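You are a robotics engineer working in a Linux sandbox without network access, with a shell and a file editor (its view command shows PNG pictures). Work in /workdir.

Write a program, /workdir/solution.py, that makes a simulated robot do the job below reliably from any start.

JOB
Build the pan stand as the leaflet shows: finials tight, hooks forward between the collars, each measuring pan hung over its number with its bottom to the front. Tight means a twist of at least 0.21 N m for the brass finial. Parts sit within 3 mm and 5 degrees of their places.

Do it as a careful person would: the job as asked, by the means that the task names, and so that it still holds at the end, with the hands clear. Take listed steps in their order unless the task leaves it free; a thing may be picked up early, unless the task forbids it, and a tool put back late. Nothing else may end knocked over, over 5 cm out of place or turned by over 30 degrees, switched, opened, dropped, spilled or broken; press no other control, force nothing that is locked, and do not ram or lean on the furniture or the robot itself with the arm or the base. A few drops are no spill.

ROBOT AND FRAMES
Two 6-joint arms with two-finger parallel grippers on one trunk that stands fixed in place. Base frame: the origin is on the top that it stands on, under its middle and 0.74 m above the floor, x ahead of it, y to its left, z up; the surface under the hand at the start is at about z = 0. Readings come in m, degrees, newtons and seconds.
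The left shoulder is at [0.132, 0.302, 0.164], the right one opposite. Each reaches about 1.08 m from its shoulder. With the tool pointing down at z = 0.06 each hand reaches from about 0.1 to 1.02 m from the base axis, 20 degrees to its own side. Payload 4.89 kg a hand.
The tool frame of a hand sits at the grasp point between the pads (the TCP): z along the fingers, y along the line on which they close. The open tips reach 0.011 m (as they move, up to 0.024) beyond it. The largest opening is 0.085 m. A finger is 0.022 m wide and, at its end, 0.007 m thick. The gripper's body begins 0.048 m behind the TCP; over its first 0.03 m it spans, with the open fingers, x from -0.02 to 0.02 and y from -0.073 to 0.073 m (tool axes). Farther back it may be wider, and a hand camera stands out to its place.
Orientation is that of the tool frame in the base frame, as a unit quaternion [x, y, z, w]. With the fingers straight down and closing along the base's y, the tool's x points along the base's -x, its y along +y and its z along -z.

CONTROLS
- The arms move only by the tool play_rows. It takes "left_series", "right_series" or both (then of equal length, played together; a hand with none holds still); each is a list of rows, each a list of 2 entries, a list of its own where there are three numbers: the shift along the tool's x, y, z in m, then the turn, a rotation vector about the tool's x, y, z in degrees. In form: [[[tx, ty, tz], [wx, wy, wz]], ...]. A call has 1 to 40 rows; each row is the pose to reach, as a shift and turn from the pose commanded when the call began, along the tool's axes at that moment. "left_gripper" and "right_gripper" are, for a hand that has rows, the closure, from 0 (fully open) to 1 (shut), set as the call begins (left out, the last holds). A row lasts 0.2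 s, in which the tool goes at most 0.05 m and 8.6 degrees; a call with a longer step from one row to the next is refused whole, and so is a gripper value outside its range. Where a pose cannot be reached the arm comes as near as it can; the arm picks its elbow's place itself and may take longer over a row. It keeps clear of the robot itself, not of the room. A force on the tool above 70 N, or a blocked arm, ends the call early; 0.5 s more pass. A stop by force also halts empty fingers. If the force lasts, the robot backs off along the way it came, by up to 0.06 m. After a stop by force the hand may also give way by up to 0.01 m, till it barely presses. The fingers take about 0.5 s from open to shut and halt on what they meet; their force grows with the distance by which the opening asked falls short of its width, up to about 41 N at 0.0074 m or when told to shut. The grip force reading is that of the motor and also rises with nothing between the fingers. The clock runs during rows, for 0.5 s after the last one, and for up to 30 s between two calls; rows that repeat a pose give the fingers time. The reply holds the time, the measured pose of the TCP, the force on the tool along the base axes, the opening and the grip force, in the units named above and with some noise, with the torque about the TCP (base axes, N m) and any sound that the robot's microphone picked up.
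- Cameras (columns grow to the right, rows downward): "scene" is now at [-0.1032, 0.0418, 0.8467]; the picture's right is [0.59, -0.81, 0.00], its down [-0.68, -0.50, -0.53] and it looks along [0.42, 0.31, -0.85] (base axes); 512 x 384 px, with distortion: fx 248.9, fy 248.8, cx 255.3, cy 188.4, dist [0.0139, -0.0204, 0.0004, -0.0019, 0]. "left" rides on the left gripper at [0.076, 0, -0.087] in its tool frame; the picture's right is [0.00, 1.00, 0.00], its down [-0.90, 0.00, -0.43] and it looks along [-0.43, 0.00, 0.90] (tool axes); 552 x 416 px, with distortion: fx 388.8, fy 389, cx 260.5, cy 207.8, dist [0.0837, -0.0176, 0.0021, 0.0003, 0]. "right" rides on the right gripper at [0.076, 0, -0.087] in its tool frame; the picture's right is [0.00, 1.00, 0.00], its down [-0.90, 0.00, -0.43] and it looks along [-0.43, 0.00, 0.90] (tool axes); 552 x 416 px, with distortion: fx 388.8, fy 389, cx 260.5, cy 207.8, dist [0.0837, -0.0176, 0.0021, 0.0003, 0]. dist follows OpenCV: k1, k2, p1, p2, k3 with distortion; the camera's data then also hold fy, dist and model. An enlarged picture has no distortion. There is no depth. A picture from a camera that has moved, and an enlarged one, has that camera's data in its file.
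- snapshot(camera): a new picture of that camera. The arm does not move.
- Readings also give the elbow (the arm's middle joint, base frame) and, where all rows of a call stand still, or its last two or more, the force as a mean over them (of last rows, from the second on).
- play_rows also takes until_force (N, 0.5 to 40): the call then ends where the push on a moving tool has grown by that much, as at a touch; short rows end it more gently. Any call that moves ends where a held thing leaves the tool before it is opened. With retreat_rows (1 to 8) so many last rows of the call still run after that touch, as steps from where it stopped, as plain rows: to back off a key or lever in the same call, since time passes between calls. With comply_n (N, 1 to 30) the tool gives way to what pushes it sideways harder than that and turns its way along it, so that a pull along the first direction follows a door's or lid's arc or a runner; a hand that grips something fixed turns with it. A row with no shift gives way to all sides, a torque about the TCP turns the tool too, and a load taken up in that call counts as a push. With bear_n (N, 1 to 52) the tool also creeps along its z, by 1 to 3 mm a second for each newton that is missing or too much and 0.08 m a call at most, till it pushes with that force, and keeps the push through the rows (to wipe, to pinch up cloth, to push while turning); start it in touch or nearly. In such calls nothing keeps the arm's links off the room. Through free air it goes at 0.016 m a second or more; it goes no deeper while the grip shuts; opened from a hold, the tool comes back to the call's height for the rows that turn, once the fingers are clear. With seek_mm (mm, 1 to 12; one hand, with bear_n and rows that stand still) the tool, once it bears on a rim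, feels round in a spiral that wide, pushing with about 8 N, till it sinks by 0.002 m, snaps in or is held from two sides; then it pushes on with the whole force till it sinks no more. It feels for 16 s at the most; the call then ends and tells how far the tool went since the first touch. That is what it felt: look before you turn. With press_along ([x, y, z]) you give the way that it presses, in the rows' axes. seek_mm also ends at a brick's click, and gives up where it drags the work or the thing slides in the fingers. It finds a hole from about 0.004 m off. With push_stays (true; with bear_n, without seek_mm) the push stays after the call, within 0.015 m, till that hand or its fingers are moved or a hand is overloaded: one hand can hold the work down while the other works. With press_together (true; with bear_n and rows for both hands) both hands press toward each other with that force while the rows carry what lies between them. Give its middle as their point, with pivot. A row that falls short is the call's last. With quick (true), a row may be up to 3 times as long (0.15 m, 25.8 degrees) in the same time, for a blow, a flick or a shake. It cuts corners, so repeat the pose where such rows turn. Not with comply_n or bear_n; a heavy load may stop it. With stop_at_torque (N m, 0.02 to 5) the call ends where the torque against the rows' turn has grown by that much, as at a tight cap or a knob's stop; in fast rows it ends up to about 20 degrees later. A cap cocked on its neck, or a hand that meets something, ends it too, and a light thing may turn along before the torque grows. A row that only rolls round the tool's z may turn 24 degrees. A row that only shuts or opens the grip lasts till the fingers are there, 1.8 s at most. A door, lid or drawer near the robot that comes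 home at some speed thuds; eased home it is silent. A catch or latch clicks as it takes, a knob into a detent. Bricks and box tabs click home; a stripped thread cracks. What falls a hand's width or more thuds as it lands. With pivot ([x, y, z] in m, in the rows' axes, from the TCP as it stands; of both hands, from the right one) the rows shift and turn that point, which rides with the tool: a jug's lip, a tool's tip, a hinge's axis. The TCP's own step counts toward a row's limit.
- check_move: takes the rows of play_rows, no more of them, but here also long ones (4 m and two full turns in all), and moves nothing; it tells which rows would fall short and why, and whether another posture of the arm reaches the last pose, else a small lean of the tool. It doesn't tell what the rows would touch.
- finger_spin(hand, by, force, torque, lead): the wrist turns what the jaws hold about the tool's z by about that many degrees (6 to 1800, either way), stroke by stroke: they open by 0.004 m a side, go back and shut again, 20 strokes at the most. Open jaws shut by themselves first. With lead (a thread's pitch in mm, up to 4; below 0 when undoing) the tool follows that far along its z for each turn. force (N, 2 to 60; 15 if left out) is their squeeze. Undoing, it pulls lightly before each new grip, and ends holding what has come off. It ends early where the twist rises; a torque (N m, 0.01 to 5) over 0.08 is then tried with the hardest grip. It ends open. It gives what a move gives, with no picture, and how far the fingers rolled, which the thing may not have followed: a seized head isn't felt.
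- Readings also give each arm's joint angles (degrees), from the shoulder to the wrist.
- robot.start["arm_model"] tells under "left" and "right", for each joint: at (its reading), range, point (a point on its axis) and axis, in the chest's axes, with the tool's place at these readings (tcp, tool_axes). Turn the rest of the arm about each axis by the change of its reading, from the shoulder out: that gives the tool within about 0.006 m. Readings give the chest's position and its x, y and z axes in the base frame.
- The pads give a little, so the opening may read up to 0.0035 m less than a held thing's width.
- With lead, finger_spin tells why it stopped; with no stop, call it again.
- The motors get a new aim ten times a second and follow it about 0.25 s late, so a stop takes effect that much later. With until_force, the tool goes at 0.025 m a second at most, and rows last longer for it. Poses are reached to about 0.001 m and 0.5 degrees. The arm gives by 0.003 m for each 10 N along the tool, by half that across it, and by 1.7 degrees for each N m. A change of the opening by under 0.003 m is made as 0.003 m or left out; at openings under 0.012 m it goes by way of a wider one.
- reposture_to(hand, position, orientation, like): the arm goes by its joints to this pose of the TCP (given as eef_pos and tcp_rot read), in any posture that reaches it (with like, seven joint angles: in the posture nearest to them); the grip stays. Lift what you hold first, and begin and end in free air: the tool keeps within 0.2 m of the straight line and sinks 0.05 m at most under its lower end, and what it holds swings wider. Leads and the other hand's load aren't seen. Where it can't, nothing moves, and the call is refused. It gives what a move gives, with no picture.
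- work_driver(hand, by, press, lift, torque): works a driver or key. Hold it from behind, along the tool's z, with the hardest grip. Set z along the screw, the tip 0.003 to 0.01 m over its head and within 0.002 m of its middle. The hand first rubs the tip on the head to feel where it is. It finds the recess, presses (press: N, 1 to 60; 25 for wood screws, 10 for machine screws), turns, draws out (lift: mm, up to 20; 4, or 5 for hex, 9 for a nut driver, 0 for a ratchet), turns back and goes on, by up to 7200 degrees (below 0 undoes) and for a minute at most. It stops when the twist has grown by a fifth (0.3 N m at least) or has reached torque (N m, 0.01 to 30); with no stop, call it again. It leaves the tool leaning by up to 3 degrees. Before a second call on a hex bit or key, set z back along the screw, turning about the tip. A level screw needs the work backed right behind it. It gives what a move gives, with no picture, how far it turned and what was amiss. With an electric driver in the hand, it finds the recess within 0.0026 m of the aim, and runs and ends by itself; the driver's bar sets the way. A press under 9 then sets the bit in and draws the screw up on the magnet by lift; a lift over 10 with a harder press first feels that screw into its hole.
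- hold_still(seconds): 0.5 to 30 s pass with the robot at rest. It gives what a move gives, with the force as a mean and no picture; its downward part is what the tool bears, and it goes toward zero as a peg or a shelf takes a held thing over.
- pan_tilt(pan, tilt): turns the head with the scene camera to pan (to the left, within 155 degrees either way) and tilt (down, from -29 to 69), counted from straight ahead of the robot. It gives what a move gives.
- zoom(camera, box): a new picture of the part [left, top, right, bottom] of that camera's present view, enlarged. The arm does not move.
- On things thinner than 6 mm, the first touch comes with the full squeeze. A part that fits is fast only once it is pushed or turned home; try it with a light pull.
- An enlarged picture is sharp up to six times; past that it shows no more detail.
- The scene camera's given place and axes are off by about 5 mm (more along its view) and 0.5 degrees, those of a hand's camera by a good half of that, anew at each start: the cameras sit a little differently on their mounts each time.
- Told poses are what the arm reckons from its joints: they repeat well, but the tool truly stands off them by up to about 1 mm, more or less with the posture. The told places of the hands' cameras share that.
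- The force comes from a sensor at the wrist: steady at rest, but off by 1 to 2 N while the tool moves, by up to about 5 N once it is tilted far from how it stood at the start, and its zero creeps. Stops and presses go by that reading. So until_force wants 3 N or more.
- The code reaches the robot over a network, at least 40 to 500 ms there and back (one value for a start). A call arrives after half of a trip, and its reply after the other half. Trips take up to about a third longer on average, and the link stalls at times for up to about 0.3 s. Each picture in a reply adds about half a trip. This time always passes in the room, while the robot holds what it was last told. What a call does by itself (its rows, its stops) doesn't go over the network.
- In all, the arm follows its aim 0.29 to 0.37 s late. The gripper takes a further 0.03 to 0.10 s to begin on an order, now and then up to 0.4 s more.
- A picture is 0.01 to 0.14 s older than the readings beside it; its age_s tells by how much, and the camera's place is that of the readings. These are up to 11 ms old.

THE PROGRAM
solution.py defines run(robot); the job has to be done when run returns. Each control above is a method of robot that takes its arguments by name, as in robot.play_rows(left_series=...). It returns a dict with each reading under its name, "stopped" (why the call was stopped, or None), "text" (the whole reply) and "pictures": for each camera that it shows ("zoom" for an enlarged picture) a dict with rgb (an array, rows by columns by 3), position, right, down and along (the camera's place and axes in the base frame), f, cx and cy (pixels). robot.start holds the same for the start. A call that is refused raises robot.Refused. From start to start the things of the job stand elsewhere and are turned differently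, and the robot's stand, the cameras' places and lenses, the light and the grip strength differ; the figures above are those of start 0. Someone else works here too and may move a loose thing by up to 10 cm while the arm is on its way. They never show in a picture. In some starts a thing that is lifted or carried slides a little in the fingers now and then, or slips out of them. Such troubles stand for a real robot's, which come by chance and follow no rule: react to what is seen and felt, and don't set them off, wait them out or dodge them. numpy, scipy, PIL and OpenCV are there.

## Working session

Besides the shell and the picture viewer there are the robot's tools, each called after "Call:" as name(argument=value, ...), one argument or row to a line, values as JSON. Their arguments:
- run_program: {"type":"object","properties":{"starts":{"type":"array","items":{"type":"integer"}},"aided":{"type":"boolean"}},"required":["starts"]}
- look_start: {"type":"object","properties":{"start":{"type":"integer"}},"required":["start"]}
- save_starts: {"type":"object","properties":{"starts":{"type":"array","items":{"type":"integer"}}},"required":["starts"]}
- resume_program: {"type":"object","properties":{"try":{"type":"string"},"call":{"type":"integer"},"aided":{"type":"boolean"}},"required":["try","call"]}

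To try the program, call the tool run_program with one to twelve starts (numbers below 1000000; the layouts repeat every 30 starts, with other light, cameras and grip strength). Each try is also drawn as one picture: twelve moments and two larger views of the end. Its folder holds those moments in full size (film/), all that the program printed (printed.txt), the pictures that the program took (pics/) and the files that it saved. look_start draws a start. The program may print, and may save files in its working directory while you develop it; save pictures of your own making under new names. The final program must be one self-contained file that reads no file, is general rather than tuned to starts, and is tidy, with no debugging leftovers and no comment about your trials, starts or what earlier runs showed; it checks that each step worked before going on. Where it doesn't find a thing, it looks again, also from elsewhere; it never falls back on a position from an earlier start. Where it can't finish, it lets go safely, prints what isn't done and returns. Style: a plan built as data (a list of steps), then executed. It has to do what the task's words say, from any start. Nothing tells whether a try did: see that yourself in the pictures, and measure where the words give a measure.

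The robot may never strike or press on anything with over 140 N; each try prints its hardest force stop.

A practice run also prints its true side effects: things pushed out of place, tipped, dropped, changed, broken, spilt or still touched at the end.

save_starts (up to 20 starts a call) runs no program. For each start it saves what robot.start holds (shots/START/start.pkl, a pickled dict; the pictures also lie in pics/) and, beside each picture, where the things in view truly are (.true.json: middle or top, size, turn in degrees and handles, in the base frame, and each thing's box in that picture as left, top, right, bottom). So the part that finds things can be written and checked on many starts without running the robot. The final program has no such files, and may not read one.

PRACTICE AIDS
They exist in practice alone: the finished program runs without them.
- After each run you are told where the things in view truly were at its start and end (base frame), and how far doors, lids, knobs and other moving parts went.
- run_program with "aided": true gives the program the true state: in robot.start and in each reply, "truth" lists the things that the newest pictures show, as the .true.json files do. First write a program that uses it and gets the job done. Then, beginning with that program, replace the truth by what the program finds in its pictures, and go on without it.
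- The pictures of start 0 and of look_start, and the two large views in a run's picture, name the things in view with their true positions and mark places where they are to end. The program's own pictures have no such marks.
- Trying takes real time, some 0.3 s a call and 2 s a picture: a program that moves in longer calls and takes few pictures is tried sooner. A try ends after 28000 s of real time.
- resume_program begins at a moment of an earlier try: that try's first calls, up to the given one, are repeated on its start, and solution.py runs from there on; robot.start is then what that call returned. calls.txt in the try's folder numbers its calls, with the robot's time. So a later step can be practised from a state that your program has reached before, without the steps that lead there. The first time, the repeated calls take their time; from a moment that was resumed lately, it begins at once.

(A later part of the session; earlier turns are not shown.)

Call:
run_program(
  starts=[162,163,164,165,166,167,168,169,170,171,172,173],
)

```text
start 162: the program ran to its end; ended at 1402 s after 554 calls; force stops 0; side effects: none; picture: runs/040_start162/film.png
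truly, at the start (base frame, m): limestone foot middle [0.288, 0.514, 0.024], turned 91.0 degrees; square brass post middle [0.293, 0.133, 0.123], turned 88.0 degrees; square brass post middle [0.297, 0.233, 0.123], turned 88.0 degrees; collared brass rail middle [0.456, 0.572, 0.025], turned 71.0 degrees; saddle hook middle [0.407, 0.106, 0.049], turned 88.0 degrees; saddle hook middle [0.411, 0.202, 0.049], turned 88.0 degrees; saddle hook middle [0.413, 0.25, 0.049], turned 88.0 degrees; tiny measuring pan middle [0.298, 0.792, 0.024], turned -89.0 degrees; small measuring pan middle [0.455, 0.894, 0.026], turned -89.0 degrees; large measuring pan middle [0.456, 0.794, 0.029], turned -89.0 degrees; brass finial middle [0.488, 0.125, 0.027], turned 88.0 degrees; brass finial middle [0.492, 0.225, 0.027], turned 88.0 degrees; rail board middle [0.471, 0.517, 0.009], turned 85.0 degrees; pan board middle [0.374, 0.843, 0.006], turned 91.0 degrees; hook board middle [0.395, 0.179, 0.037], turned 88.0 degrees
truly, at the end (base frame, m): limestone foot middle [0.345, 0.525, 0.024], turned 92.0 degrees; square brass post middle [0.338, 0.685, 0.132], turned 91.0 degrees; square brass post middle [0.351, 0.366, 0.132], turned 91.0 degrees; collared brass rail middle [0.344, 0.525, 0.228], turned 93.0 degrees; saddle hook middle [0.353, 0.633, 0.211], turned 93.0 degrees; saddle hook middle [0.356, 0.561, 0.211], turned 93.0 degrees; saddle hook middle [0.359, 0.49, 0.211], turned 93.0 degrees; tiny measuring pan middle [0.371, 0.418, 0.143], turned -87.0 degrees; small measuring pan middle [0.368, 0.491, 0.139], turned -87.0 degrees; medium measuring pan middle [0.365, 0.561, 0.136], turned -87.0 degrees; large measuring pan middle [0.362, 0.634, 0.133], turned -87.0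 degrees; brass finial middle [0.352, 0.366, 0.25], turned 59.0 degrees; brass finial middle [0.338, 0.685, 0.25], turned 60.0 degrees; rail board middle [0.472, 0.517, 0.009], turned 85.0 degrees; pan board middle [0.374, 0.843, 0.006], turned 91.0 degrees; pan stand leaflet middle [0.033, 0.835, 0.133], turned 101.0 degrees
80 ml pan | The pan stand is built.
END clock 1402 real 1233 calls 554 pics 183

start 163: the program ran to its end; ended at 253 s after 77 calls; force stops 0; side effects: none; picture: runs/040_start163/film.png
truly, at the start (base frame, m): limestone foot middle [0.24, 0.562, 0.024], turned 89.0 degrees; square brass post middle [0.257, 0.173, 0.123], turned 92.0 degrees; square brass post middle [0.253, 0.273, 0.123], turned 92.0 degrees; collared brass rail middle [0.428, 0.577, 0.025], turned -104.0 degrees; saddle hook middle [0.373, 0.155, 0.049], turned 92.0 degrees; saddle hook middle [0.371, 0.203, 0.049], turned 92.0 degrees; saddle hook middle [0.369, 0.251, 0.049], turned 92.0 degrees; tiny measuring pan middle [0.248, 0.85, 0.024], turned -90.0 degrees; small measuring pan middle [0.406, 0.95, 0.026], turned -90.0 degrees; medium measuring pan middle [0.248, 0.95, 0.028], turned -90.0 degrees; large measuring pan middle [0.406, 0.85, 0.029], turned -90.0 degrees; brass finial middle [0.452, 0.181, 0.027], turned 92.0 degrees; brass finial middle [0.438, 0.275, 0.027], turned 26.0 degrees; pan board middle [0.325, 0.9, 0.006], turned 90.0 degrees; hook board middle [0.355, 0.227, 0.037], turned 92.0 degrees; pan stand leaflet middle [0.001, 0.862, 0.133], turned 103.0 degrees
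truly, at the end (base frame, m): limestone foot middle [0.28, 0.543, 0.024], turned 102.0 degrees; square brass post middle [0.257, 0.173, 0.123], turned 92.0 degrees; square brass post middle [0.253, 0.273, 0.123], turned 92.0 degrees; collared brass rail middle [0.45, 0.565, 0.025], turned -100.0 degrees; tiny measuring pan middle [0.248, 0.85, 0.024], turned -90.0 degrees; small measuring pan middle [0.406, 0.95, 0.026], turned -90.0 degrees; medium measuring pan middle [0.248, 0.95, 0.028], turned -90.0 degrees; large measuring pan middle [0.406, 0.85, 0.029], turned -90.0 degrees; brass finial middle [0.452, 0.181, 0.027], turned 92.0 degrees; brass finial middle [0.438, 0.275, 0.027], turned 26.0 degrees; pan board middle [0.325, 0.9, 0.006], turned 90.0 degrees
post 1 | ValueError: matmul: Input operand 0 does not have enough dimensions (has 0, gufunc core with signature (n?,k),(k,m?)->(n?,m?) requires 1)
END clock 253 real 1279 calls 77 pics 26

start 164: the program ran to its end; ended at 1340 s after 555 calls; force stops 0; side effects: none; picture: runs/040_start164/film.png
truly, at the start (base frame, m): limestone foot middle [0.273, 0.463, 0.024], turned 85.0 degrees; square brass post middle [0.297, 0.071, 0.123], turned 93.0 degrees; square brass post middle [0.291, 0.171, 0.123], turned 93.0 degrees; collared brass rail middle [0.47, 0.433, 0.025], turned 60.0 degrees; saddle hook middle [0.412, 0.055, 0.049], turned 93.0 degrees; saddle hook middle [0.409, 0.103, 0.049], turned 93.0 degrees; saddle hook middle [0.407, 0.151, 0.049], turned 93.0 degrees; saddle hook middle [0.404, 0.199, 0.049], turned 93.0 degrees; small measuring pan middle [0.454, 0.864, 0.026], turned -86.0 degrees; large measuring pan middle [0.462, 0.764, 0.029], turned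 -86.0 degrees; brass finial middle [0.491, 0.081, 0.027], turned 93.0 degrees; brass finial middle [0.486, 0.181, 0.027], turned 93.0 degrees; rail board middle [0.465, 0.473, 0.009], turned 83.0 degrees; hook board middle [0.394, 0.126, 0.037], turned 93.0 degrees; pan board middle [0.377, 0.808, 0.006], turned 94.0 degrees
truly, at the end (base frame, m): limestone foot middle [0.36, 0.463, 0.024], turned 88.0 degrees; square brass post middle [0.367, 0.623, 0.132], turned 86.0 degrees; square brass post middle [0.353, 0.303, 0.132], turned 87.0 degrees; collared brass rail middle [0.36, 0.462, 0.228], turned 88.0 degrees; saddle hook middle [0.378, 0.569, 0.211], turned 88.0 degrees; saddle hook middle [0.375, 0.497, 0.211], turned 88.0 degrees; saddle hook middle [0.372, 0.425, 0.211], turned 88.0 degrees; saddle hook middle [0.369, 0.353, 0.211], turned 88.0 degrees; tiny measuring pan middle [0.378, 0.352, 0.143], turned -92.0 degrees; small measuring pan middle [0.38, 0.424, 0.139], turned -92.0 degrees; medium measuring pan middle [0.383, 0.496, 0.136], turned -92.0 degrees; large measuring pan middle [0.386, 0.568, 0.133], turned -92.0 degrees; brass finial middle [0.353, 0.303, 0.25], turned 71.0 degrees; brass finial middle [0.367, 0.623, 0.25], turned 68.0 degrees; rail board middle [0.469, 0.474, 0.009], turned 86.0 degrees; pan board middle [0.377, 0.808, 0.006], turned 94.0 degrees
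80 ml pan | The pan stand is built.
END clock 1340 real 1224 calls 555 pics 189

start 165: the program ran to its end; ended at 1517 s after 599 calls; force stops 0; side effects: none; picture: runs/040_start165/film.png
truly, at the start (base frame, m): square brass post middle [0.28, 0.125, 0.123], turned 87.0 degrees; square brass post middle [0.285, 0.225, 0.123], turned 87.0 degrees; collared brass rail middle [0.459, 0.517, 0.025], turned 95.0 degrees; saddle hook middle [0.393, 0.097, 0.049], turned 87.0 degrees; saddle hook middle [0.396, 0.145, 0.049], turned 87.0 degrees; saddle hook middle [0.398, 0.193, 0.049], turned 87.0 degrees; saddle hook middle [0.401, 0.241, 0.049], turned 87.0 degrees; small measuring pan middle [0.459, 0.923, 0.026], turned -89.0 degrees; large measuring pan middle [0.46, 0.823, 0.029], turned -89.0 degrees; brass finial middle [0.451, 0.129, 0.027], turned 19.0 degrees; brass finial middle [0.464, 0.227, 0.027], turned 4.0 degrees; hook board middle [0.383, 0.17, 0.037], turned 87.0 degrees; rail board middle [0.459, 0.517, 0.009], turned 95.0 degrees
truly, at the end (base frame, m): limestone foot middle [0.338, 0.528, 0.024], turned 97.0 degrees; square brass post middle [0.319, 0.687, 0.132], turned 95.0 degrees; square brass post middle [0.357, 0.369, 0.132], turned 95.0 degrees; collared brass rail middle [0.338, 0.528, 0.228], turned 97.0 degrees; saddle hook middle [0.339, 0.636, 0.211], turned 97.0 degrees; saddle hook middle [0.347, 0.566, 0.211], turned 97.0 degrees; saddle hook middle [0.356, 0.494, 0.211], turned 97.0 degrees; tiny measuring pan middle [0.373, 0.424, 0.143], turned -83.0 degrees; small measuring pan middle [0.364, 0.495, 0.139], turned -84.0 degrees; medium measuring pan middle [0.355, 0.567, 0.136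], turned -83.0 degrees; large measuring pan middle [0.347, 0.637, 0.133], turned -83.0 degrees; brass finial middle [0.357, 0.369, 0.25], turned -10.0 degrees; brass finial middle [0.319, 0.688, 0.25], turned -24.0 degrees; rail board middle [0.459, 0.517, 0.009], turned 95.0 degrees; pan board middle [0.379, 0.872, 0.006], turned 91.0 degrees; pan stand leaflet middle [0.03, 0.836, 0.133], turned 85.0 degrees
80 ml pan | The pan stand is built.
END clock 1517 real 1403 calls 599 pics 197

start 166: the program ran to its end; ended at 1430 s after 501 calls; force stops 0; side effects: none; picture: runs/040_start166/film.png
truly, at the start (base frame, m): limestone foot middle [0.247, 0.568, 0.024], turned 90.0 degrees; square brass post middle [0.234, 0.185, 0.123], turned 87.0 degrees; square brass post middle [0.239, 0.285, 0.123], turned 87.0 degrees; collared brass rail middle [0.457, 0.572, 0.025], turned 85.0 degrees; saddle hook middle [0.347, 0.158, 0.049], turned 87.0 degrees; saddle hook middle [0.35, 0.206, 0.049], turned 87.0 degrees; saddle hook middle [0.352, 0.254, 0.049], turned 87.0 degrees; saddle hook middle [0.354, 0.302, 0.049], turned 87.0 degrees; large measuring pan middle [0.408, 0.865, 0.029], turned -92.0 degrees; brass finial middle [0.429, 0.176, 0.027], turned 87.0 degrees; brass finial middle [0.433, 0.276, 0.027], turned 87.0 degrees; hook board middle [0.336, 0.23, 0.037], turned 87.0 degrees; rail board middle [0.457, 0.572, 0.009], turned 85.0 degrees
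truly, at the end (base frame, m): limestone foot middle [0.303, 0.568, 0.024], turned 93.0 degrees; square brass post middle [0.295, 0.728, 0.132], turned 91.0 degrees; collared brass rail middle [0.303, 0.568, 0.228], turned 93.0 degrees; saddle hook middle [0.31, 0.678, 0.211], turned 93.0 degrees; saddle hook middle [0.314, 0.606, 0.211], turned 93.0 degrees; saddle hook middle [0.318, 0.532, 0.211], turned 93.0 degrees; small measuring pan middle [0.326, 0.533, 0.139], turned -87.0 degrees; medium measuring pan middle [0.323, 0.606, 0.136], turned -88.0 degrees; large measuring pan middle [0.319, 0.679, 0.133], turned -87.0 degrees; brass finial middle [0.295, 0.728, 0.25], turned 58.0 degrees; rail board middle [0.457, 0.572, 0.009], turned 85.0 degrees; pan board middle [0.329, 0.918, 0.006], turned 88.0 degrees; pan stand leaflet middle [0.009, 0.901, 0.133], turned 88.0 degrees
80 ml pan | The pan stand is built.
END clock 1429 real 1248 calls 501 pics 168

start 167: the program ran to its end; ended at 1354 s after 566 calls; force stops 0; side effects: none; picture: runs/040_start167/film.png
truly, at the start (base frame, m): limestone foot middle [0.287, 0.462, 0.024], turned 94.0 degrees; square brass post middle [0.294, 0.076, 0.123], turned 93.0 degrees; square brass post middle [0.288, 0.176, 0.123], turned 93.0 degrees; collared brass rail middle [0.532, 0.468, 0.009], turned 88.0 degrees; saddle hook middle [0.409, 0.061, 0.049], turned 93.0 degrees; saddle hook middle [0.407, 0.108, 0.049], turned 93.0 degrees; saddle hook middle [0.404, 0.156, 0.049], turned 93.0 degrees; saddle hook middle [0.401, 0.204, 0.049], turned 93.0 degrees; tiny measuring pan middle [0.299, 0.761, 0.024], turned -89.0 degrees; small measuring pan middle [0.455, 0.865,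 0.026], turned -89.0 degrees; medium measuring pan middle [0.297, 0.861, 0.028], turned -89.0 degrees; large measuring pan middle [0.457, 0.765, 0.029], turned -89.0 degrees; brass finial middle [0.477, 0.072, 0.027], turned -11.0 degrees; brass finial middle [0.483, 0.187, 0.027], turned 93.0 degrees; pan board middle [0.375, 0.813, 0.006], turned 91.0 degrees; teal t-shirt middle [0.255, 1.098, 0.022], its own corners (two of the hem, then the upper outer ends) [[0.232, 1.149, 0.003], [0.261, 1.094, 0.002], [0.193, 1.066, 0.001], [0.37, 1.142, 0.001]], the middle of its top edge [0.29, 1.053, 0.002], 22% lying open
truly, at the end (base frame, m): limestone foot middle [0.343, 0.462, 0.024], turned 95.0 degrees; square brass post middle [0.331, 0.621, 0.132], turned 93.0 degrees; square brass post middle [0.356, 0.302, 0.132], turned 93.0 degrees; collared brass rail middle [0.343, 0.461, 0.228], turned 95.0 degrees; saddle hook middle [0.348, 0.569, 0.211], turned 95.0 degrees; saddle hook middle [0.353, 0.499, 0.211], turned 95.0 degrees; saddle hook middle [0.365, 0.355, 0.211], turned 95.0 degrees; tiny measuring pan middle [0.374, 0.356, 0.143], turned -85.0 degrees; small measuring pan middle [0.368, 0.426, 0.139], turned -85.0 degrees; medium measuring pan middle [0.362, 0.499, 0.136], turned -85.0 degrees; large measuring pan middle [0.356, 0.569, 0.133], turned -87.0 degrees; brass finial middle [0.356, 0.302, 0.25], turned -39.0 degrees; brass finial middle [0.331, 0.621, 0.25], turned 68.0 degrees; rail board middle [0.47, 0.463, 0.009], turned 90.0 degrees; pan board middle [0.375, 0.813, 0.006], turned 91.0 degrees; pan stand leaflet middle [0.062, 0.773, 0.133], turned 81.0 degrees
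80 ml pan | The pan stand is built.
END clock 1354 real 1292 calls 566 pics 180

start 168: the program ran to its end; ended at 1629 s after 626 calls; force stops 0; side effects: none; picture: runs/040_start168/film.png
truly, at the start (base frame, m): limestone foot middle [0.244, 0.57, 0.024], turned 92.0 degrees; square brass post middle [0.255, 0.192, 0.123], turned 82.0 degrees; square brass post middle [0.269, 0.29, 0.123], turned 82.0 degrees; collared brass rail middle [0.433, 0.626, 0.024], turned 122.0 degrees; saddle hook middle [0.365, 0.153, 0.049], turned 82.0 degrees; saddle hook middle [0.372, 0.201, 0.049], turned 82.0 degrees; saddle hook middle [0.379, 0.248, 0.049], turned 82.0 degrees; saddle hook middle [0.386, 0.296, 0.049], turned 82.0 degrees; tiny measuring pan middle [0.249, 0.873, 0.024], turned -90.0 degrees; small measuring pan middle [0.407, 0.973, 0.026], turned -90.0 degrees; medium measuring pan middle [0.249, 0.973, 0.028], turned -90.0 degrees; large measuring pan middle [0.407, 0.873, 0.029], turned -90.0 degrees; brass finial middle [0.43, 0.154, 0.027], turned 75.0 degrees; brass finial middle [0.45, 0.244, 0.027], turned 75.0 degrees; pan stand leaflet middle [-0.007, 0.981, 0.133], turned 89.0 degrees; pan board middle [0.326, 0.923, 0.006], turned 90.0 degrees
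truly, at the end (base frame, m): limestone foot middle [0.3, 0.568, 0.024], turned 95.0 degrees; square brass post middle [0.287, 0.727, 0.132], turned 94.0 degrees; square brass post middle [0.314, 0.409, 0.132], turned 93.0 degrees; collared brass rail middle [0.3, 0.568, 0.228], turned 95.0 degrees; saddle hook middle [0.304, 0.678, 0.211], turned 95.0 degrees; saddle hook middle [0.311, 0.606, 0.211], turned 95.0 degrees; saddle hook middle [0.317, 0.534, 0.211], turned 95.0 degrees; tiny measuring pan middle [0.331, 0.461, 0.143], turned -85.0 degrees; small measuring pan middle [0.324, 0.534, 0.139], turned -85.0 degrees; medium measuring pan middle [0.318, 0.606, 0.136], turned -85.0 degrees; large measuring pan middle [0.312, 0.678, 0.133], turned -85.0 degrees; brass finial middle [0.314, 0.409, 0.25], turned 48.0 degrees; brass finial middle [0.287, 0.727, 0.25], turned 54.0 degrees; rail board middle [0.416, 0.568, 0.009], turned 91.0 degrees; pan board middle [0.326, 0.923, 0.006], turned 90.0 degrees
80 ml pan | The pan stand is built.
END clock 1628 real 1467 calls 626 pics 209

start 169: the program ran to its end; ended at 1677 s after 691 calls; force stops 0; side effects: none; picture: runs/040_start169/film.png
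truly, at the start (base frame, m): limestone foot middle [0.289, 0.414, 0.024], turned 82.0 degrees; square brass post middle [0.285, 0.035, 0.123], turned 90.0 degrees; square brass post middle [0.285, 0.135, 0.123], turned 90.0 degrees; collared brass rail middle [0.497, 0.411, 0.025], turned 84.0 degrees; saddle hook middle [0.399, 0.013, 0.049], turned 90.0 degrees; saddle hook middle [0.399, 0.061, 0.049], turned 90.0 degrees; saddle hook middle [0.399, 0.109, 0.049], turned 90.0 degrees; saddle hook middle [0.399, 0.157, 0.049], turned 90.0 degrees; tiny measuring pan middle [0.308, 0.696, 0.024], turned -85.0 degrees; large measuring pan middle [0.465, 0.709, 0.029], turned -85.0 degrees; brass finial middle [0.48, 0.035, 0.027], turned 90.0 degrees; brass finial middle [0.48, 0.135, 0.027], turned 90.0 degrees; hook board middle [0.385, 0.085, 0.037], turned 90.0 degrees; rail board middle [0.497, 0.411, 0.009], turned 84.0 degrees; pan board middle [0.38, 0.752, 0.006], turned 95.0 degrees
truly, at the end (base frame, m): limestone foot middle [0.36, 0.411, 0.024], turned 87.0 degrees; square brass post middle [0.368, 0.571, 0.132], turned 85.0 degrees; square brass post middle [0.351, 0.251, 0.132], turned 85.0 degrees; collared brass rail middle [0.36, 0.411, 0.228], turned 87.0 degrees; saddle hook middle [0.38, 0.518, 0.212], turned 87.0 degrees; saddle hook middle [0.375, 0.446, 0.211], turned 87.0 degrees; saddle hook middle [0.371, 0.373, 0.211], turned 87.0 degrees; saddle hook middle [0.367, 0.303, 0.211], turned 87.0 degrees; tiny measuring pan middle [0.375, 0.302, 0.143], turned -93.0 degrees; small measuring pan middle [0.379, 0.373, 0.139], turned -93.0 degrees; medium measuring pan middle [0.383, 0.445, 0.136], turned -93.0 degrees; large measuring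 pan middle [0.465, 0.709, 0.029], turned -85.0 degrees; brass finial middle [0.351, 0.251, 0.25], turned 65.0 degrees; brass finial middle [0.369, 0.571, 0.25], turned 89.0 degrees; pan board middle [0.38, 0.752, 0.006], turned 95.0 degrees; rail board middle [0.497, 0.411, 0.009], turned 84.0 degrees
80 ml pan | Not done: 80 ml pan
END clock 1677 real 1566 calls 691 pics 255

start 170: the program ran to its end; ended at 1489 s after 588 calls; force stops 0; side effects: none; picture: runs/040_start170/film.png
truly, at the start (base frame, m): limestone foot middle [0.3, 0.564, 0.024], turned 84.0 degrees; square brass post middle [0.308, 0.162, 0.123], turned 93.0 degrees; square brass post middle [0.304, 0.262, 0.123], turned 92.0 degrees; collared brass rail middle [0.457, 0.6, 0.024], turned -86.0 degrees; saddle hook middle [0.423, 0.146, 0.049], turned 93.0 degrees; saddle hook middle [0.419, 0.242, 0.049], turned 93.0 degrees; saddle hook middle [0.416, 0.29, 0.049], turned 93.0 degrees; small measuring pan middle [0.456, 0.95, 0.026], turned -90.0 degrees; large measuring pan middle [0.456, 0.85, 0.029], turned -90.0 degrees; brass finial middle [0.518, 0.166, 0.027], turned 167.0 degrees; brass finial middle [0.498, 0.272, 0.027], turned 93.0 degrees; rail board middle [0.475, 0.561, 0.009], turned 80.0 degrees
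truly, at the end (base frame, m): limestone foot middle [0.355, 0.57, 0.024], turned 84.0 degrees; square brass post middle [0.373, 0.729, 0.132], turned 82.0 degrees; collared brass rail middle [0.356, 0.57, 0.228], turned -96.0 degrees; saddle hook middle [0.381, 0.675, 0.211], turned 84.0 degrees; saddle hook middle [0.373, 0.603, 0.211], turned 84.0 degrees; saddle hook middle [0.365, 0.532, 0.211], turned 84.0 degrees; small measuring pan middle [0.373, 0.53, 0.139], turned -96.0 degrees; medium measuring pan middle [0.382, 0.602, 0.136], turned -97.0 degrees; large measuring pan middle [0.389, 0.674, 0.133], turned -97.0 degrees; brass finial middle [0.374, 0.729, 0.25], turned 68.0 degrees; rail board middle [0.475, 0.561, 0.009], turned 80.0 degrees; pan board middle [0.375, 0.9, 0.006], turned 90.0 degrees; pan stand leaflet middle [0.072, 0.874, 0.133], turned 93.0 degrees; hook board middle [0.406, 0.217, 0.037], turned 93.0 degrees
80 ml pan | The pan stand is built.
END clock 1489 real 1354 calls 588 pics 201

start 171: the program ran to its end; ended at 1260 s after 500 calls; force stops 0; side effects: none; picture: runs/040_start171/film.png
truly, at the start (base frame, m): limestone foot middle [0.292, 0.409, 0.024], turned 95.0 degrees; square brass post middle [0.304, 0.014, 0.123], turned 93.0 degrees; square brass post middle [0.298, 0.114, 0.123], turned 93.0 degrees; collared brass rail middle [0.471, 0.404, 0.023], turned -117.0 degrees; saddle hook middle [0.419, -0.001, 0.049], turned 93.0 degrees; saddle hook middle [0.416, 0.047, 0.049], turned 93.0 degrees; saddle hook middle [0.414, 0.095, 0.049], turned 93.0 degrees; saddle hook middle [0.411, 0.143, 0.049], turned 93.0 degrees; tiny measuring pan middle [0.299, 0.705, 0.024], turned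 -93.0 degrees; small measuring pan middle [0.462, 0.797, 0.026], turned -93.0 degrees; medium measuring pan middle [0.304, 0.805, 0.028], turned -93.0 degrees; large measuring pan middle [0.457, 0.697, 0.029], turned -93.0 degrees; brass finial middle [0.499, 0.026, 0.027], turned 93.0 degrees; brass finial middle [0.492, 0.126, 0.027], turned 93.0 degrees; hook board middle [0.401, 0.07, 0.037], turned 93.0 degrees; rail board middle [0.493, 0.418, 0.009], turned 81.0 degrees
truly, at the end (base frame, m): limestone foot middle [0.349, 0.414, 0.024], turned 93.0 degrees; square brass post middle [0.341, 0.574, 0.132], turned 92.0 degrees; square brass post middle [0.358, 0.255, 0.132], turned 92.0 degrees; collared brass rail middle [0.35, 0.414, 0.228], turned -87.0 degrees; saddle hook middle [0.358, 0.522, 0.211], turned 93.0 degrees; saddle hook middle [0.362, 0.45, 0.211], turned 93.0 degrees; saddle hook middle [0.366, 0.377, 0.211], turned 93.0 degrees; saddle hook middle [0.37, 0.306, 0.211], turned 93.0 degrees; tiny measuring pan middle [0.378, 0.306, 0.143], turned -87.0 degrees; small measuring pan middle [0.374, 0.378, 0.139], turned -87.0 degrees; medium measuring pan middle [0.37, 0.451, 0.136], turned -87.0 degrees; large measuring pan middle [0.364, 0.523, 0.132], turned -87.0 degrees; brass finial middle [0.359, 0.255, 0.25], turned 68.0 degrees; rail board middle [0.493, 0.418, 0.009], turned 81.0 degrees; pan board middle [0.378, 0.751, 0.006], turned 87.0 degrees
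80 ml pan | The pan stand is built.
END clock 1260 real 1114 calls 500 pics 180

start 172: the program ran to its end; ended at 1444 s after 535 calls; force stops 0; side effects: none; picture: runs/040_start172/film.png
truly, at the start (base frame, m): limestone foot middle [0.251, 0.568, 0.024], turned 82.0 degrees; square brass post middle [0.233, 0.173, 0.123], turned 88.0 degrees; collared brass rail middle [0.423, 0.631, 0.025], turned 75.0 degrees; saddle hook middle [0.346, 0.147, 0.049], turned 88.0 degrees; saddle hook middle [0.35, 0.243, 0.049], turned 88.0 degrees; saddle hook middle [0.352, 0.291, 0.049], turned 88.0 degrees; large measuring pan middle [0.406, 0.85, 0.029], turned -90.0 degrees; brass finial middle [0.438, 0.184, 0.027], turned -92.0 degrees; brass finial middle [0.432, 0.266, 0.027], turned 88.0 degrees; rail board middle [0.434, 0.567, 0.009], turned 90.0 degrees; hook board middle [0.335, 0.219, 0.037], turned 88.0 degrees
truly, at the end (base frame, m): limestone foot middle [0.308, 0.57, 0.024], turned 92.0 degrees; square brass post middle [0.303, 0.73, 0.132], turned 90.0 degrees; collared brass rail middle [0.307, 0.57, 0.228], turned 92.0 degrees; saddle hook middle [0.317, 0.679, 0.211], turned 92.0 degrees; saddle hook middle [0.32, 0.606, 0.211], turned 92.0 degrees; saddle hook middle [0.322, 0.535, 0.211], turned 92.0 degrees; small measuring pan middle [0.33, 0.535, 0.139], turned -88.0 degrees; medium measuring pan middle [0.328, 0.606, 0.136], turned -88.0 degrees; large measuring pan middle [0.326, 0.679, 0.133], turned -88.0 degrees; brass finial middle [0.303, 0.73, 0.25], turned 63.0 degrees; rail board middle [0.434, 0.567, 0.009], turned 90.0 degrees; pan board middle [0.325, 0.9, 0.006], turned 90.0 degrees
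80 ml pan | The pan stand is built.
END clock 1444 real 1276 calls 535 pics 181

start 173: the program ran to its end; ended at 2116 s after 823 calls; force stops 0; side effects: none; picture: runs/040_start173/film.png
truly, at the start (base frame, m): limestone foot middle [0.279, 0.406, 0.024], turned 88.0 degrees; square brass post middle [0.287, 0.022, 0.123], turned 84.0 degrees; square brass post middle [0.298, 0.121, 0.123], turned 84.0 degrees; collared brass rail middle [0.533, 0.453, 0.009], turned -91.0 degrees; saddle hook middle [0.399, -0.013, 0.049], turned 84.0 degrees; saddle hook middle [0.404, 0.035, 0.049], turned 84.0 degrees; saddle hook middle [0.409, 0.083, 0.049], turned 84.0 degrees; saddle hook middle [0.414, 0.131, 0.049], turned 84.0 degrees; tiny measuring pan middle [0.306, 0.709, 0.024], turned -86.0 degrees; small measuring pan middle [0.457, 0.819, 0.026], turned -86.0 degrees; large measuring pan middle [0.463, 0.72, 0.029], turned -86.0 degrees; brass finial middle [0.46, -0.005, 0.027], turned -133.0 degrees; brass finial middle [0.492, 0.1, 0.027], turned 84.0 degrees; hook board middle [0.392, 0.061, 0.037], turned 84.0 degrees; rail board middle [0.479, 0.417, 0.009], turned 90.0 degrees; pan board middle [0.379, 0.764, 0.006], turned 94.0 degrees
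truly, at the end (base frame, m): limestone foot middle [0.351, 0.412, 0.024], turned 94.0 degrees; square brass post middle [0.34, 0.572, 0.132], turned 92.0 degrees; square brass post middle [0.362, 0.252, 0.132], turned 93.0 degrees; collared brass rail middle [0.351, 0.412, 0.228], turned 94.0 degrees; saddle hook middle [0.358, 0.52, 0.212], turned 94.0 degrees; saddle hook middle [0.362, 0.449, 0.211], turned 94.0 degrees; saddle hook middle [0.367, 0.377, 0.211], turned 94.0 degrees; saddle hook middle [0.372, 0.305, 0.211], turned 94.0 degrees; tiny measuring pan middle [0.381, 0.306, 0.143], turned -86.0 degrees; small measuring pan middle [0.375, 0.378, 0.139], turned -86.0 degrees; medium measuring pan middle [0.371, 0.45, 0.136], turned -86.0 degrees; large measuring pan middle [0.463, 0.72, 0.029], turned -86.0 degrees; brass finial middle [0.362, 0.252, 0.25], turned -151.0 degrees; brass finial middle [0.34, 0.572, 0.25], turned 153.0 degrees; pan board middle [0.379, 0.764, 0.006], turned 94.0 degrees; rail board middle [0.48, 0.417, 0.009], turned 90.0 degrees
solution.py:1446: UserWarning: Gimbal lock detected. Setting third angle to zero since it is not possible to uniquely determine all angles.
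  hint = self.move(part, *plan) if plan else self.fetch(part)
80 ml pan |    TIME CAP
END clock 2116 real 1900 calls 823 pics 238
```

```bash
cd /workdir/dev; cat /tmp/dry.txt | sed 's/ edge .*} *//' | cut -c1-200; cat ../runs/040_start163/notes.txt | cut -c1-220 | tail -70
```

```text
0 29s rows 3503 worst 13 hook 4 move [75. -3.] 0 takes 16 [] board [0.005 3.   ]
1 215s rows 3736 worst 8 hook 1 move [60.  0.] 8 takes 15 ['Lrail', 'Lfinial 2'] board [0. 0.]finial 2 slow 58 hook 2 slow 53 hook 3 slow 50
2 85s rows 3542 worst 10 hook 1 move [60.  3.] 9 takes 15 ['Lfinial 2'] board [0. 0.]
3 95s rows 3853 worst 12 hook 3 move [75.  0.] 3 takes 17 ['Lrail', 'Lfinial 2'] board [0.02 0.  ]
4 133s rows 3768 worst 13 hook 1 move [ 60. -24.] -2 takes 16 ['Lrail', 'Lfinial 2'] board [0. 0.]finial 2 slow 42
/workdir/src/70_handling.py:250: UserWarning: Gimbal lock detected. Setting third angle to zero since it is not possible to uniquely determine all angles.
  hint = self.move(part, *plan) if plan else self.fetch(part)
5 87s rows 3743 worst 12 finial 1 move [75. -6.] 2 takes 15 ['Lrail', 'Lfinial 2'] board [0. 0.]
6 152s rows 3693 worst 10 hook 1 move [60. -9.] 6 takes 15 ['Lrail', 'Lfinial 2'] board [0. 0.]finial 2 slow 56
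7 101s rows 3666 worst 12 hook 3 move [120.  -3.] 6 takes 16 ['Lfinial 2'] board [ 0.015 12.   ]
8 232s rows 3925 worst 12 hook 4 move [90. -0.] -1 takes 17 ['Lrail', 'Lfinial 2'] board [0.03 0.  ]finial 2 slow 69
9 187s rows 3616 worst 12 hook 4 move [98. -0.] -1 takes 16 ['Lfinial 2'] board [0.005 6.   ]finial 2 slow 55
10 73s rows 3474 worst 12 rail move [60.  6.] 5 takes 15 ['Lfinial 2'] board [0. 0.]
11 98s rows 3638 worst 13 hook 2 move [ 30. -21.] 10 takes 14 ['Lrail', 'Lfinial 2'] board [0. 0.]views 4 hook 4 slow 26
12 42s rows 3587 worst 9 finial 2 move [60. -0.] 10 takes 16 ['Lfinial 2'] board [ 0.015 21.   ]
13 81s rows 3637 worst 12 80 ml pan move [60.  3.] 7 takes 16 ['Lfinial 2'] board [ 0.005 12.   ]views 5
14 30s rows 3620 worst 11 80 ml pan move [105.  15.] -2 takes 16 ['Lfinial 2'] board [ 0.03 21.  ]
15 40s rows 3616 worst 12 finial 1 move [75.  6.] 8 takes 16 ['Lfinial 2'] board [0. 0.]
16 257s rows 3552 worst 12 finial 2 move [60. -3.] 9 takes 16 ['Lfinial 2'] board [0. 0.]views 5 finial 2 slow 140 hook 4 slow 37
17 73s rows 3521 worst 12 hook 4 move [68. 33.] 7 takes 15 ['Lfinial 2'] board [0. 0.]
18 185s rows 3560 worst 13 hook 4 move [45. -6.] 14 takes 15 ['Lfinial 2'] board [0. 0.]finial 2 slow 34 hook 2 slow 27 hook 3 slow 32 hook 4 slow 50
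19 83s rows 3521 worst 12 hook 4 move [75.  3.] -1 takes 16 ['Lfinial 2'] board [0. 0.]
20 189s rows 4060 worst 10 80 ml pan move [90. 12.] -5 takes 16 ['Lrail', 'Lfinial 2', 'L80 ml pan'] board [0.025 3.   ]finial 2 slow 41 80 ml pan slow 31
21 126s rows 3905 worst 13 finial 1 move [90. -3.] -4 takes 17 ['Lrail', 'Lfinial 2'] board [0. 3.]
22 317s rows 3903 worst 10 80 ml pan move [60. -0.] 2 takes 15 ['Lrail', 'Lfinial 2', 'L80 ml pan'] board [0. 0.]clearing the site slow 30 views 5 finial 2 slow 44 hook 4 slow 33 80 ml pan slow 69
23 106s rows 3597 worst 10 rail move [90.  0.] 0 takes 16 ['Lfinial 2'] board [0. 0.]
24 36s rows 3400 worst 13 hook 1 move [60.  0.] -2 takes 15 [] board [0. 0.]
25 77s rows 3492 worst 12 hook 2 move [90.  0.] 5 takes 15 ['Lfinial 2'] board [0. 0.]
26 82s rows 3540 worst 12 hook 2 move [90.  6.] 11 takes 15 ['Lfinial 2'] board [0. 0.]hook 2 slow 35
27 55s rows 3631 worst 13 hook 3 move [ 75. -12.] -3 takes 16 ['Lfinial 2'] board [0.015 9.   ]
28 30s rows 3540 worst 13 finial 2 move [ 60. -30.] -2 takes 16 ['Lfinial 2'] board [0. 0.]
29 34s rows 3645 worst 13 hook 2 move [105.   0.] -1 takes 16 ['Lfinial 2'] board [0.035 0.   ]
   refit hook board [0, 1, 2, 3] 0.58  [2.  2.9 0. ] mm [0.04 0.   0.  ] deg
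   refit pan board [0, 1, 2, 3] 0.86  [1.8 3.  0. ] mm [0.09 0.   0.  ] deg
   refit rail board [0, 1, 2, 3] 0.64  [1.5 3.3 0. ] mm [0.04 0.   0.  ] deg
   refit rail [0, 1, 2, 3] 0.47  [0.9 3.3 2.9] mm [0.06 0.13 0.31] deg
   refit finial 1 [0, 1, 2, 3] 0.88  [2.6 3.1 0. ] mm [0. 0. 0.] deg
   refit finial 2 [0, 1, 2, 3] 0.67  [1.7 2.7 0. ] mm [0. 0. 0.] deg
   refit 25 ml pan [0, 1, 2, 3] 0.78  [-1.4 -3.1  0. ] mm [-0.06  0.    0.  ] deg
   refit 60 ml pan [0, 1, 2, 3] 0.70  [-1.5 -3.9  0. ] mm [-0.13  0.    0.  ] deg
   refit 80 ml pan [0, 1, 2, 3] 0.80  [-2.  -3.4  0. ] mm [0.15 0.   0.  ] deg
== 4 choosing a site #24 t=87
   foot [240.4 561.9   0. ] mm [-1.11  0.    0.  ] deg site [300.4 543.9   0. ] mm [5.89 0.   0.  ] deg wall -0.28199999999999986 mount [ 0.7  2.2 -3. ] mm [-0.01  0.19 -0.14] deg
== 5 clearing the site #24 t=87
   rail 0.56 [428.7 577.   24.5] mm [-13.91   0.28  -0.01] deg [0.7555152521551868, 0.07374053975928835]
   move left rail [428.7 577.   24.5] mm [-13.91   0.28  -0.01] deg tool [428.7 577.   40.3] mm [  76.09   -0.   -179.72] deg to [451.  565.7  25. ] mm [-10.37   0.     0.  ] deg tool [451.  565.7  40.8] mm [ 79.63  -0.0
   #57 play_rows | stopped in row 9 (left hand): touch
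   short -0.0006899368845903232 [-0.7  0.4 -2.2]
   foot [240.4 561.9   0. ] mm [-1.11  0.    0.  ] deg site [300.4 543.9   0. ] mm [5.89 0.   0.  ] deg wall -0.28199999999999986 mount [ 0.7  2.2 -3. ] mm [-0.01  0.19 -0.14] deg
== 6 foot #59 t=158
   refit foot [22] 0.80  [0.6 0.  0. ] mm [-0.15  0.    0.  ] deg
   refit foot [23] 0.72  [ 0.2 -0.   0. ] mm [-0.  0.  0.] deg
   refit foot [22, 23] 0.75  [-0.2  0.   0. ] mm [0.06 0.   0.  ] deg
   refit foot [24] 0.77  [-1.4 -0.4  0. ] mm [0.2 0.  0. ] deg
== 7 looking round #71 t=185
== 8 post 1 #75 t=200
Traceback (most recent call last):
  File "solution.py", line 2043, in run
    try: _run(spy)
         ~~~~^^^^^
  File "solution.py", line 1962, in run
    execute(builder, plan)
    ~~~~~~~^^^^^^^^^^^^^^^
  File "solution.py", line 2086, in execute
    if _execute: _execute(b,plan)
                 ~~~~~~~~^^^^^^^^
  File "solution.py", line 1931, in execute
    if attempt(builder, name, *action):
       ~~~~~~~^^^^^^^^^^^^^^^^^^^^^^^^
  File "solution.py", line 1917, in attempt
    step(*arguments)
    ~~~~^^^^^^^^^^^^
  File "solution.py", line 2081, in f
    step(*args)
    ~~~~^^^^^^^
  File "solution.py", line 1699, in set_post
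    self.take(post, lambda: grips, 0.016, [foot.pose @ seat, foot.pose @ seat.shifted(0.075 * Z)], lift=0.075)
    ~~~~~~~~~^^^^^^^^^^^^^^^^^^^^^^^^^^^^^^^^^^^^^^^^^^^^^^^^^^^^^^^^^^^^^^^^^^^^^^^^^^^^^^^^^^^^^^^^^^^^^^^^^
  File "solution.py", line 1280, in take
    grip, opening = self.reach(part, grips, goals, but, slack)
                    ~~~~~~~~~~^^^^^^^^^^^^^^^^^^^^^^^^^^^^^^^^
  File "solution.py", line 1255, in reach
    self.rearrange(part, lambda pose: self.choose(part, grips(), goals, but, pose))
    ~~~~~~~~~~~~~~^^^^^^^^^^^^^^^^^^^^^^^^^^^^^^^^^^^^^^^^^^^^^^^^^^^^^^^^^^^^^^^^^
  File "solution.py", line 1446, in rearrange
    hint = self.move(part, *plan) if plan else self.fetch(part)
                                               ~~~~~~~~~~^^^^^^
  File "solution.py", line 1434, in fetch
    plan = self.plan_move(part, lambda pose: False)
  File "solution.py", line 1393, in plan_move
    lift = carries(tool, grip, width, opening, pose)
  File "solution.py", line 1378, in carries
    part.pose = None
    ^^^^^^^^^
  File "solution.py", line 796, in pose
    self.local = self.base.pose.inv() @ pose if self.base else pose
                 ~~~~~~~~~~~~~~~~~~~~~^~~~~~
  File "solution.py", line 53, in __matmul__
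    return np.asarray(other, float) @ self.R.T + self.p
           ~~~~~~~~~~~~~~~~~~~~~~~~~^~~~~~~~~~
ValueError: matmul: Input operand 0 does not have enough dimensions (has 0, gufunc core with signature (n?,k),(k,m?)->(n?,m?) requires 1)
```

```bash
cd /workdir/dev; ./rec.sh 040 10 | cut -c1-190
```

```text
--- 040_start162
 move left rail [433 511 35][ 70 -0. 174] to [471 515 25 ][-5 0. 0. ]
 move left finial 2 [494 225 37][-150 -11 180] to [483 133 12 ][0. 0. 0.]
 refit 80 ml pan [175] 0.34 FAILED [-0.3 0.2 0. ] mm [-0.04 0. 0. ] deg
The pan stand is built.
--- 040_start163
 move left rail [428 577 40][ 76 -0. -179] to [451 565 25 ][-10 0. 0. ]
Traceback (most recent call last):
 File "solution.py", line 2043, in run
 try: _run(spy)
 ~~~~^^^^^
 File "solution.py", line 1962, in run
 execute(builder, plan)
 ~~~~~~~^^^^^^^^^^^^^^^
 File "solution.py", line 2086, in execute
 if _execute: _execute(b,plan)
 ~~~~~~~~^^^^^^^^
 File "solution.py", line 1931, in execute
 if attempt(builder, name, *action):
 ~~~~~~~^^^^^^^^^^^^^^^^^^^^^^^^
 File "solution.py", line 1917, in attempt
 step(*arguments)
 ~~~~^^^^^^^^^^^^
 File "solution.py", line 2081, in f
 step(*args)
 ~~~~^^^^^^^
 File "solution.py", line 1699, in set_post
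 self.take(post, lambda: grips, 0.016, [foot.pose @ seat, foot.pose @ seat.shifted(0.075 * Z)], lift=0.075)
 ~~~~~~~~~^^^^^^^^^^^^^^^^^^^^^^^^^^^^^^^^^^^^^^^^^^^^^^^^^^^^^^^^^^^^^^^^^^^^^^^^^^^^^^^^^^^^^^^^^^^^^^^^^
 File "solution.py", line 1280, in take
 grip, opening = self.reach(part, grips, goals, but, slack)
 ~~~~~~~~~~^^^^^^^^^^^^^^^^^^^^^^^^^^^^^^^^
 File "solution.py", line 1255, in reach
 self.rearrange(part, lambda pose: self.choose(part, grips(), goals, but, pose))
 ~~~~~~~~~~~~~~^^^^^^^^^^^^^^^^^^^^^^^^^^^^^^^^^^^^^^^^^^^^^^^^^^^^^^^^^^^^^^^^^
 File "solution.py", line 1446, in rearrange
 hint = self.move(part, *plan) if plan else self.fetch(part)
 ~~~~~~~~~~^^^^^^
 File "solution.py", line 1434, in fetch
 plan = self.plan_move(part, lambda pose: False)
 File "solution.py", line 1393, in plan_move
 lift = carries(tool, grip, width, opening, pose)
 File "solution.py", line 1378, in carries
 part.pose = None
 ^^^^^^^^^
 File "solution.py", line 796, in pose
 self.local = self.base.pose.inv() @ pose if self.base else pose
 ~~~~~~~~~~~~~~~~~~~~~^~~~~~
 File "solution.py", line 53, in __matmul__
 return np.asarray(other, float) @ self.R.T + self.p
 ~~~~~~~~~~~~~~~~~~~~~~~~~^~~~~~~~~~
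ValueError: matmul: Input operand 0 does not have enough dimensions (has 0, gufunc core with signature (n?,k),(k,m?)->(n?,m?) requires 1)

--- 040_start164
 move left rail [435 378 42][ 60 -0. 170] to [464 473 25 ][-6 0. 0. ]
 move left finial 2 [488 182 37][-150 -11 180] to [485 91 12 ][0. 0. 0.]
25 ml pan: the ring of the 25 ml pan does not go over the wire
The pan stand is built.
--- 040_start165
 move left finial 2 [470 226 42][-180 -11 180] to [469 124 12 ][0. 0. 0.]
 SLIP hook 2 at [468 503 114]
  ch (455 480)29.3 |
 study hook 2 [455 480 20] v118 0.45 up[-0.85 0.01 -0.53] [457 482 24]
 move left hook 2 [466 473 35][ 148 -66 -179] to [482 -33 6][90 0. 90]
 study hook 2 [458 -21 7] v122 0.64 up[ 0.01 1. -0.02] [458 -22 7]
 move left hook 2 [491 -31 25][-173 -44 179] to [380 144 75 ][176 0. 0. ]
 SLIP 25 ml pan at [334 821 77]
  ch (322 820)14.1 |
 study 25 ml pan [323 820 20] v158 0.55 up[0. 0. 1.] [306 820 24]
The pan stand is built.
--- 040_start166
 move left finial 2 [439 276 40][-180 -11 180] to [423 186 12 ][0. 0. 0.]
 move left 80 ml pan [439 862 43][ -2 -0. -180 ] to [419 911 46][180 0. 0.]
The pan stand is built.
--- 040_start167
 move left finial 2 [485 188 37][-150 -11 180] to [483 96 12 ][0. 0. 0.]
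 refit 80 ml pan [161] 0.12 FAILED [-1.1 2 0. ] mm [-2 0. 0. ] deg
80 ml pan: the 80 ml pan is not where it was
  ch (410 805)232.6 (371 411)20.0 (362 529)6.8 |
 study 80 ml pan [410 805 20] v168 0.60 up[0.01 0.01 1. ] [403 799 28]
The pan stand is built.
--- 040_start168
 move left rail [433 626 42][ 122 -0. -179] to [416 567 25 ][1.51 0. 0. ]
 move left finial 2 [452 244 37][-150 -11 180] to [444 173 12 ][0. 0. 0.]
 SLIP 60 ml pan at [386 974 118]
  ch (329 978)79.0 |
 study 60 ml pan [329 978 20] v174 0.48 up[-0. 0.01 1. ] [316 974 28]
 SLIP 80 ml pan at [414 752 96]
  ch (413 796)108.0 |
 study 80 ml pan [413 796 20] v196 0.54 up[ 0.04 -0.27 0.96] [407 796 26]
 move left 80 ml pan [437 794 38][ 93 11 179] to [417 923 46][180 0. 0.]
The pan stand is built.
--- 040_start169
 SLIP finial 2 at [515 523 122]
  ch (506 524)59.2 |
 study finial 2 [506 524 20] v88 0.72 up[-0. 0. 1.] [507 523 27]
 move left finial 2 [513 523 52][-179 -11 180 ] to [475 44 12 ][0. 0. 0.]
 refit 60 ml pan [166] 0.35 FAILED [ 0.2 -0. 0. ] mm [-0.08 0. 0. ] deg
 refit 60 ml pan [167] 0.07 FAILED [ 1.9 -1.6 0. ] mm [0.62 0. 0. ] deg
60 ml pan: the 60 ml pan is not where it was
  ch (383 816)83.7 |
 study 60 ml pan [383 817 20] v174 0.47 up[0. 0.01 1. ] [371 812 28]
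 refit 80 ml pan [189] 0.32 FAILED [0.5 1.1 0. ] mm [-0.87 0. 0. ] deg
 refit 80 ml pan [191] 0.31 FAILED [0.4 0.9 0. ] mm [-0.86 0. 0. ] deg
 refit 80 ml pan [192] 0.35 FAILED [ 0.4 -0.1 0. ] mm [-0.03 0. 0. ] deg
80 ml pan: the 80 ml pan is not where it was
  ch |
 study 80 ml pan [465 709 29] v199 0.52 up[0.02 0. 1. ] [465 710 28]
 refit 80 ml pan [204, 205] 0.28 FAILED [ 2 -0.8 0. ] mm [0.71 0. 0. ] deg
 refit 80 ml pan [206] 0.33 FAILED [ 2 -0.6 0. ] mm [0.56 0. 0. ] deg
80 ml pan: the 80 ml pan is not where it was
  ch |
 study 80 ml pan [467 709 28] v213 0.52 up[0.02 0. 1. ] [466 710 28]
 refit 80 ml pan [218] 0.36 FAILED [0.7 0.3 0. ] mm [0.35 0. 0. ] deg
80 ml pan: the 80 ml pan is not where it was
  ch |
 study 80 ml pan [466 710 28] v225 0.54 up[ 0.02 -0. 1. ] [465 709 29]
 refit 80 ml pan [230] 0.36 FAILED [ 0.7 -0.1 0. ] mm [0.43 0. 0. ] deg
80 ml pan: the 80 ml pan is not where it was
  ch |
 study 80 ml pan [465 709 29] v237 0.52 up[0.01 0. 1. ] [465 710 28]
 refit 80 ml pan [242] 0.34 FAILED [0.7 0.5 0. ] mm [0.44 0. 0. ] deg
80 ml pan: the 80 ml pan is not where it was
  ch |
 study 80 ml pan [465 710 28] v249 0.53 up[0.01 0. 1. ] [466 709 28]
 refit 80 ml pan [254] 0.36 FAILED [ 0.7 -0.3 0. ] mm [0.61 0. 0. ] deg
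80 ml pan: the 80 ml pan is not where it was
Not done: 80 ml pan
--- 040_start170
 move left rail [451 600 40][ 94 -0. 158] to [475 560 25 ][-9 0. 0. ]
 move left finial 2 [500 272 37][-150 -11 180] to [497 180 12 ][0. 0. 0.]
 GONE finial 2 94
 study finial 2 [498 271 28] v95 0.07 up[-0. 0. 1.] [498 271 28]
  ch (458 307)76.9 |
 study finial 2 [458 307 20] v104 0.82 up[0. 0. 1.] [459 306 27]
 move left finial 2 [465 306 52][179 -11 180 ] to [497 180 12 ][0. 0. 0.]
60 ml pan: the ring of the 60 ml pan does not go over the wire
 move left 80 ml pan [489 851 43][ 39 11 -180 ] to [466 949 46][180 0. 0.]
The pan stand is built.
--- 040_start171
 move left rail [471 403 38][ 63 -0. -179] to [493 417 25 ][-9 0. 0. ]
The pan stand is built.
--- 040_start172
 move left rail [404 560 39][ 74 -22 -179] to [434 566 25 ][-0.31 0. 0. ]
 move left finial 2 [436 265 37][-180 -11 180] to [422 175 12 ][0. 0. 0.]
 move left 80 ml pan [438 848 43][ -0.52 -0. -180 ] to [417 945 46][180 0. 0.]
The pan stand is built.
--- 040_start173
 move left rail [534 388 25][ -90 0. -179] to [479 416 25 ][ -0.49 -90 0. ]
 study rail [532 453 7] v62 0.67 up[ 0. -0. 1.] [533 453 8]
 move left rail [534 388 27][ 89 -0. -179] to [479 416 25 ][179 -90 0. ]
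 SLIP finial 2 at [340 572 239]
  ch (436 439)45.8 |
 study finial 2 [436 439 20] v102 0.55 up[ 0.02 -0.35 -0.94] [436 434 15]
 move left finial 2 [445 431 40][-51 26 170] to [ 378 -129 18][ 0. -60 180]
 study finial 2 [ 392 -129 11] v108 0.58 up[ 0.87 0.03 -0.49] [ 394 -134 10]
 move left finial 2 [ 411 -131 21][ 171 -65 -175] to [478 10 12][ 0. -7 0.]
 SLIP finial 2 at [ 381 -129 25]
  ch (325 -139)71.4 |
 study finial 2 [ 325 -139 20] v118 0.48 up[-0.84 0.2 -0.5 ] [ 316 -148 10]
 move left finial 2 [ 315 -160 28][-111 0. 168] to [463 10 30][ 0. -60 180]
 study finial 2 [477 11 23] v124 0.51 up[ 0.87 0.03 -0.49] [474 13 22]
 move left finial 2 [485 9 41 ][ 11 48 -163] to [476 10 12 ][0. 0. 0.]
25 ml pan: the ring of the 25 ml pan does not go over the wire
40 ml pan: the ring of the 40 ml pan does not go over the wire
40 ml pan: the ring of the 40 ml pan does not go over the wire
40 ml pan: the ring of the 40 ml pan does not go over the wire
40 ml pan: the ring of the 40 ml pan does not go over the wire
 TIME CAP
```

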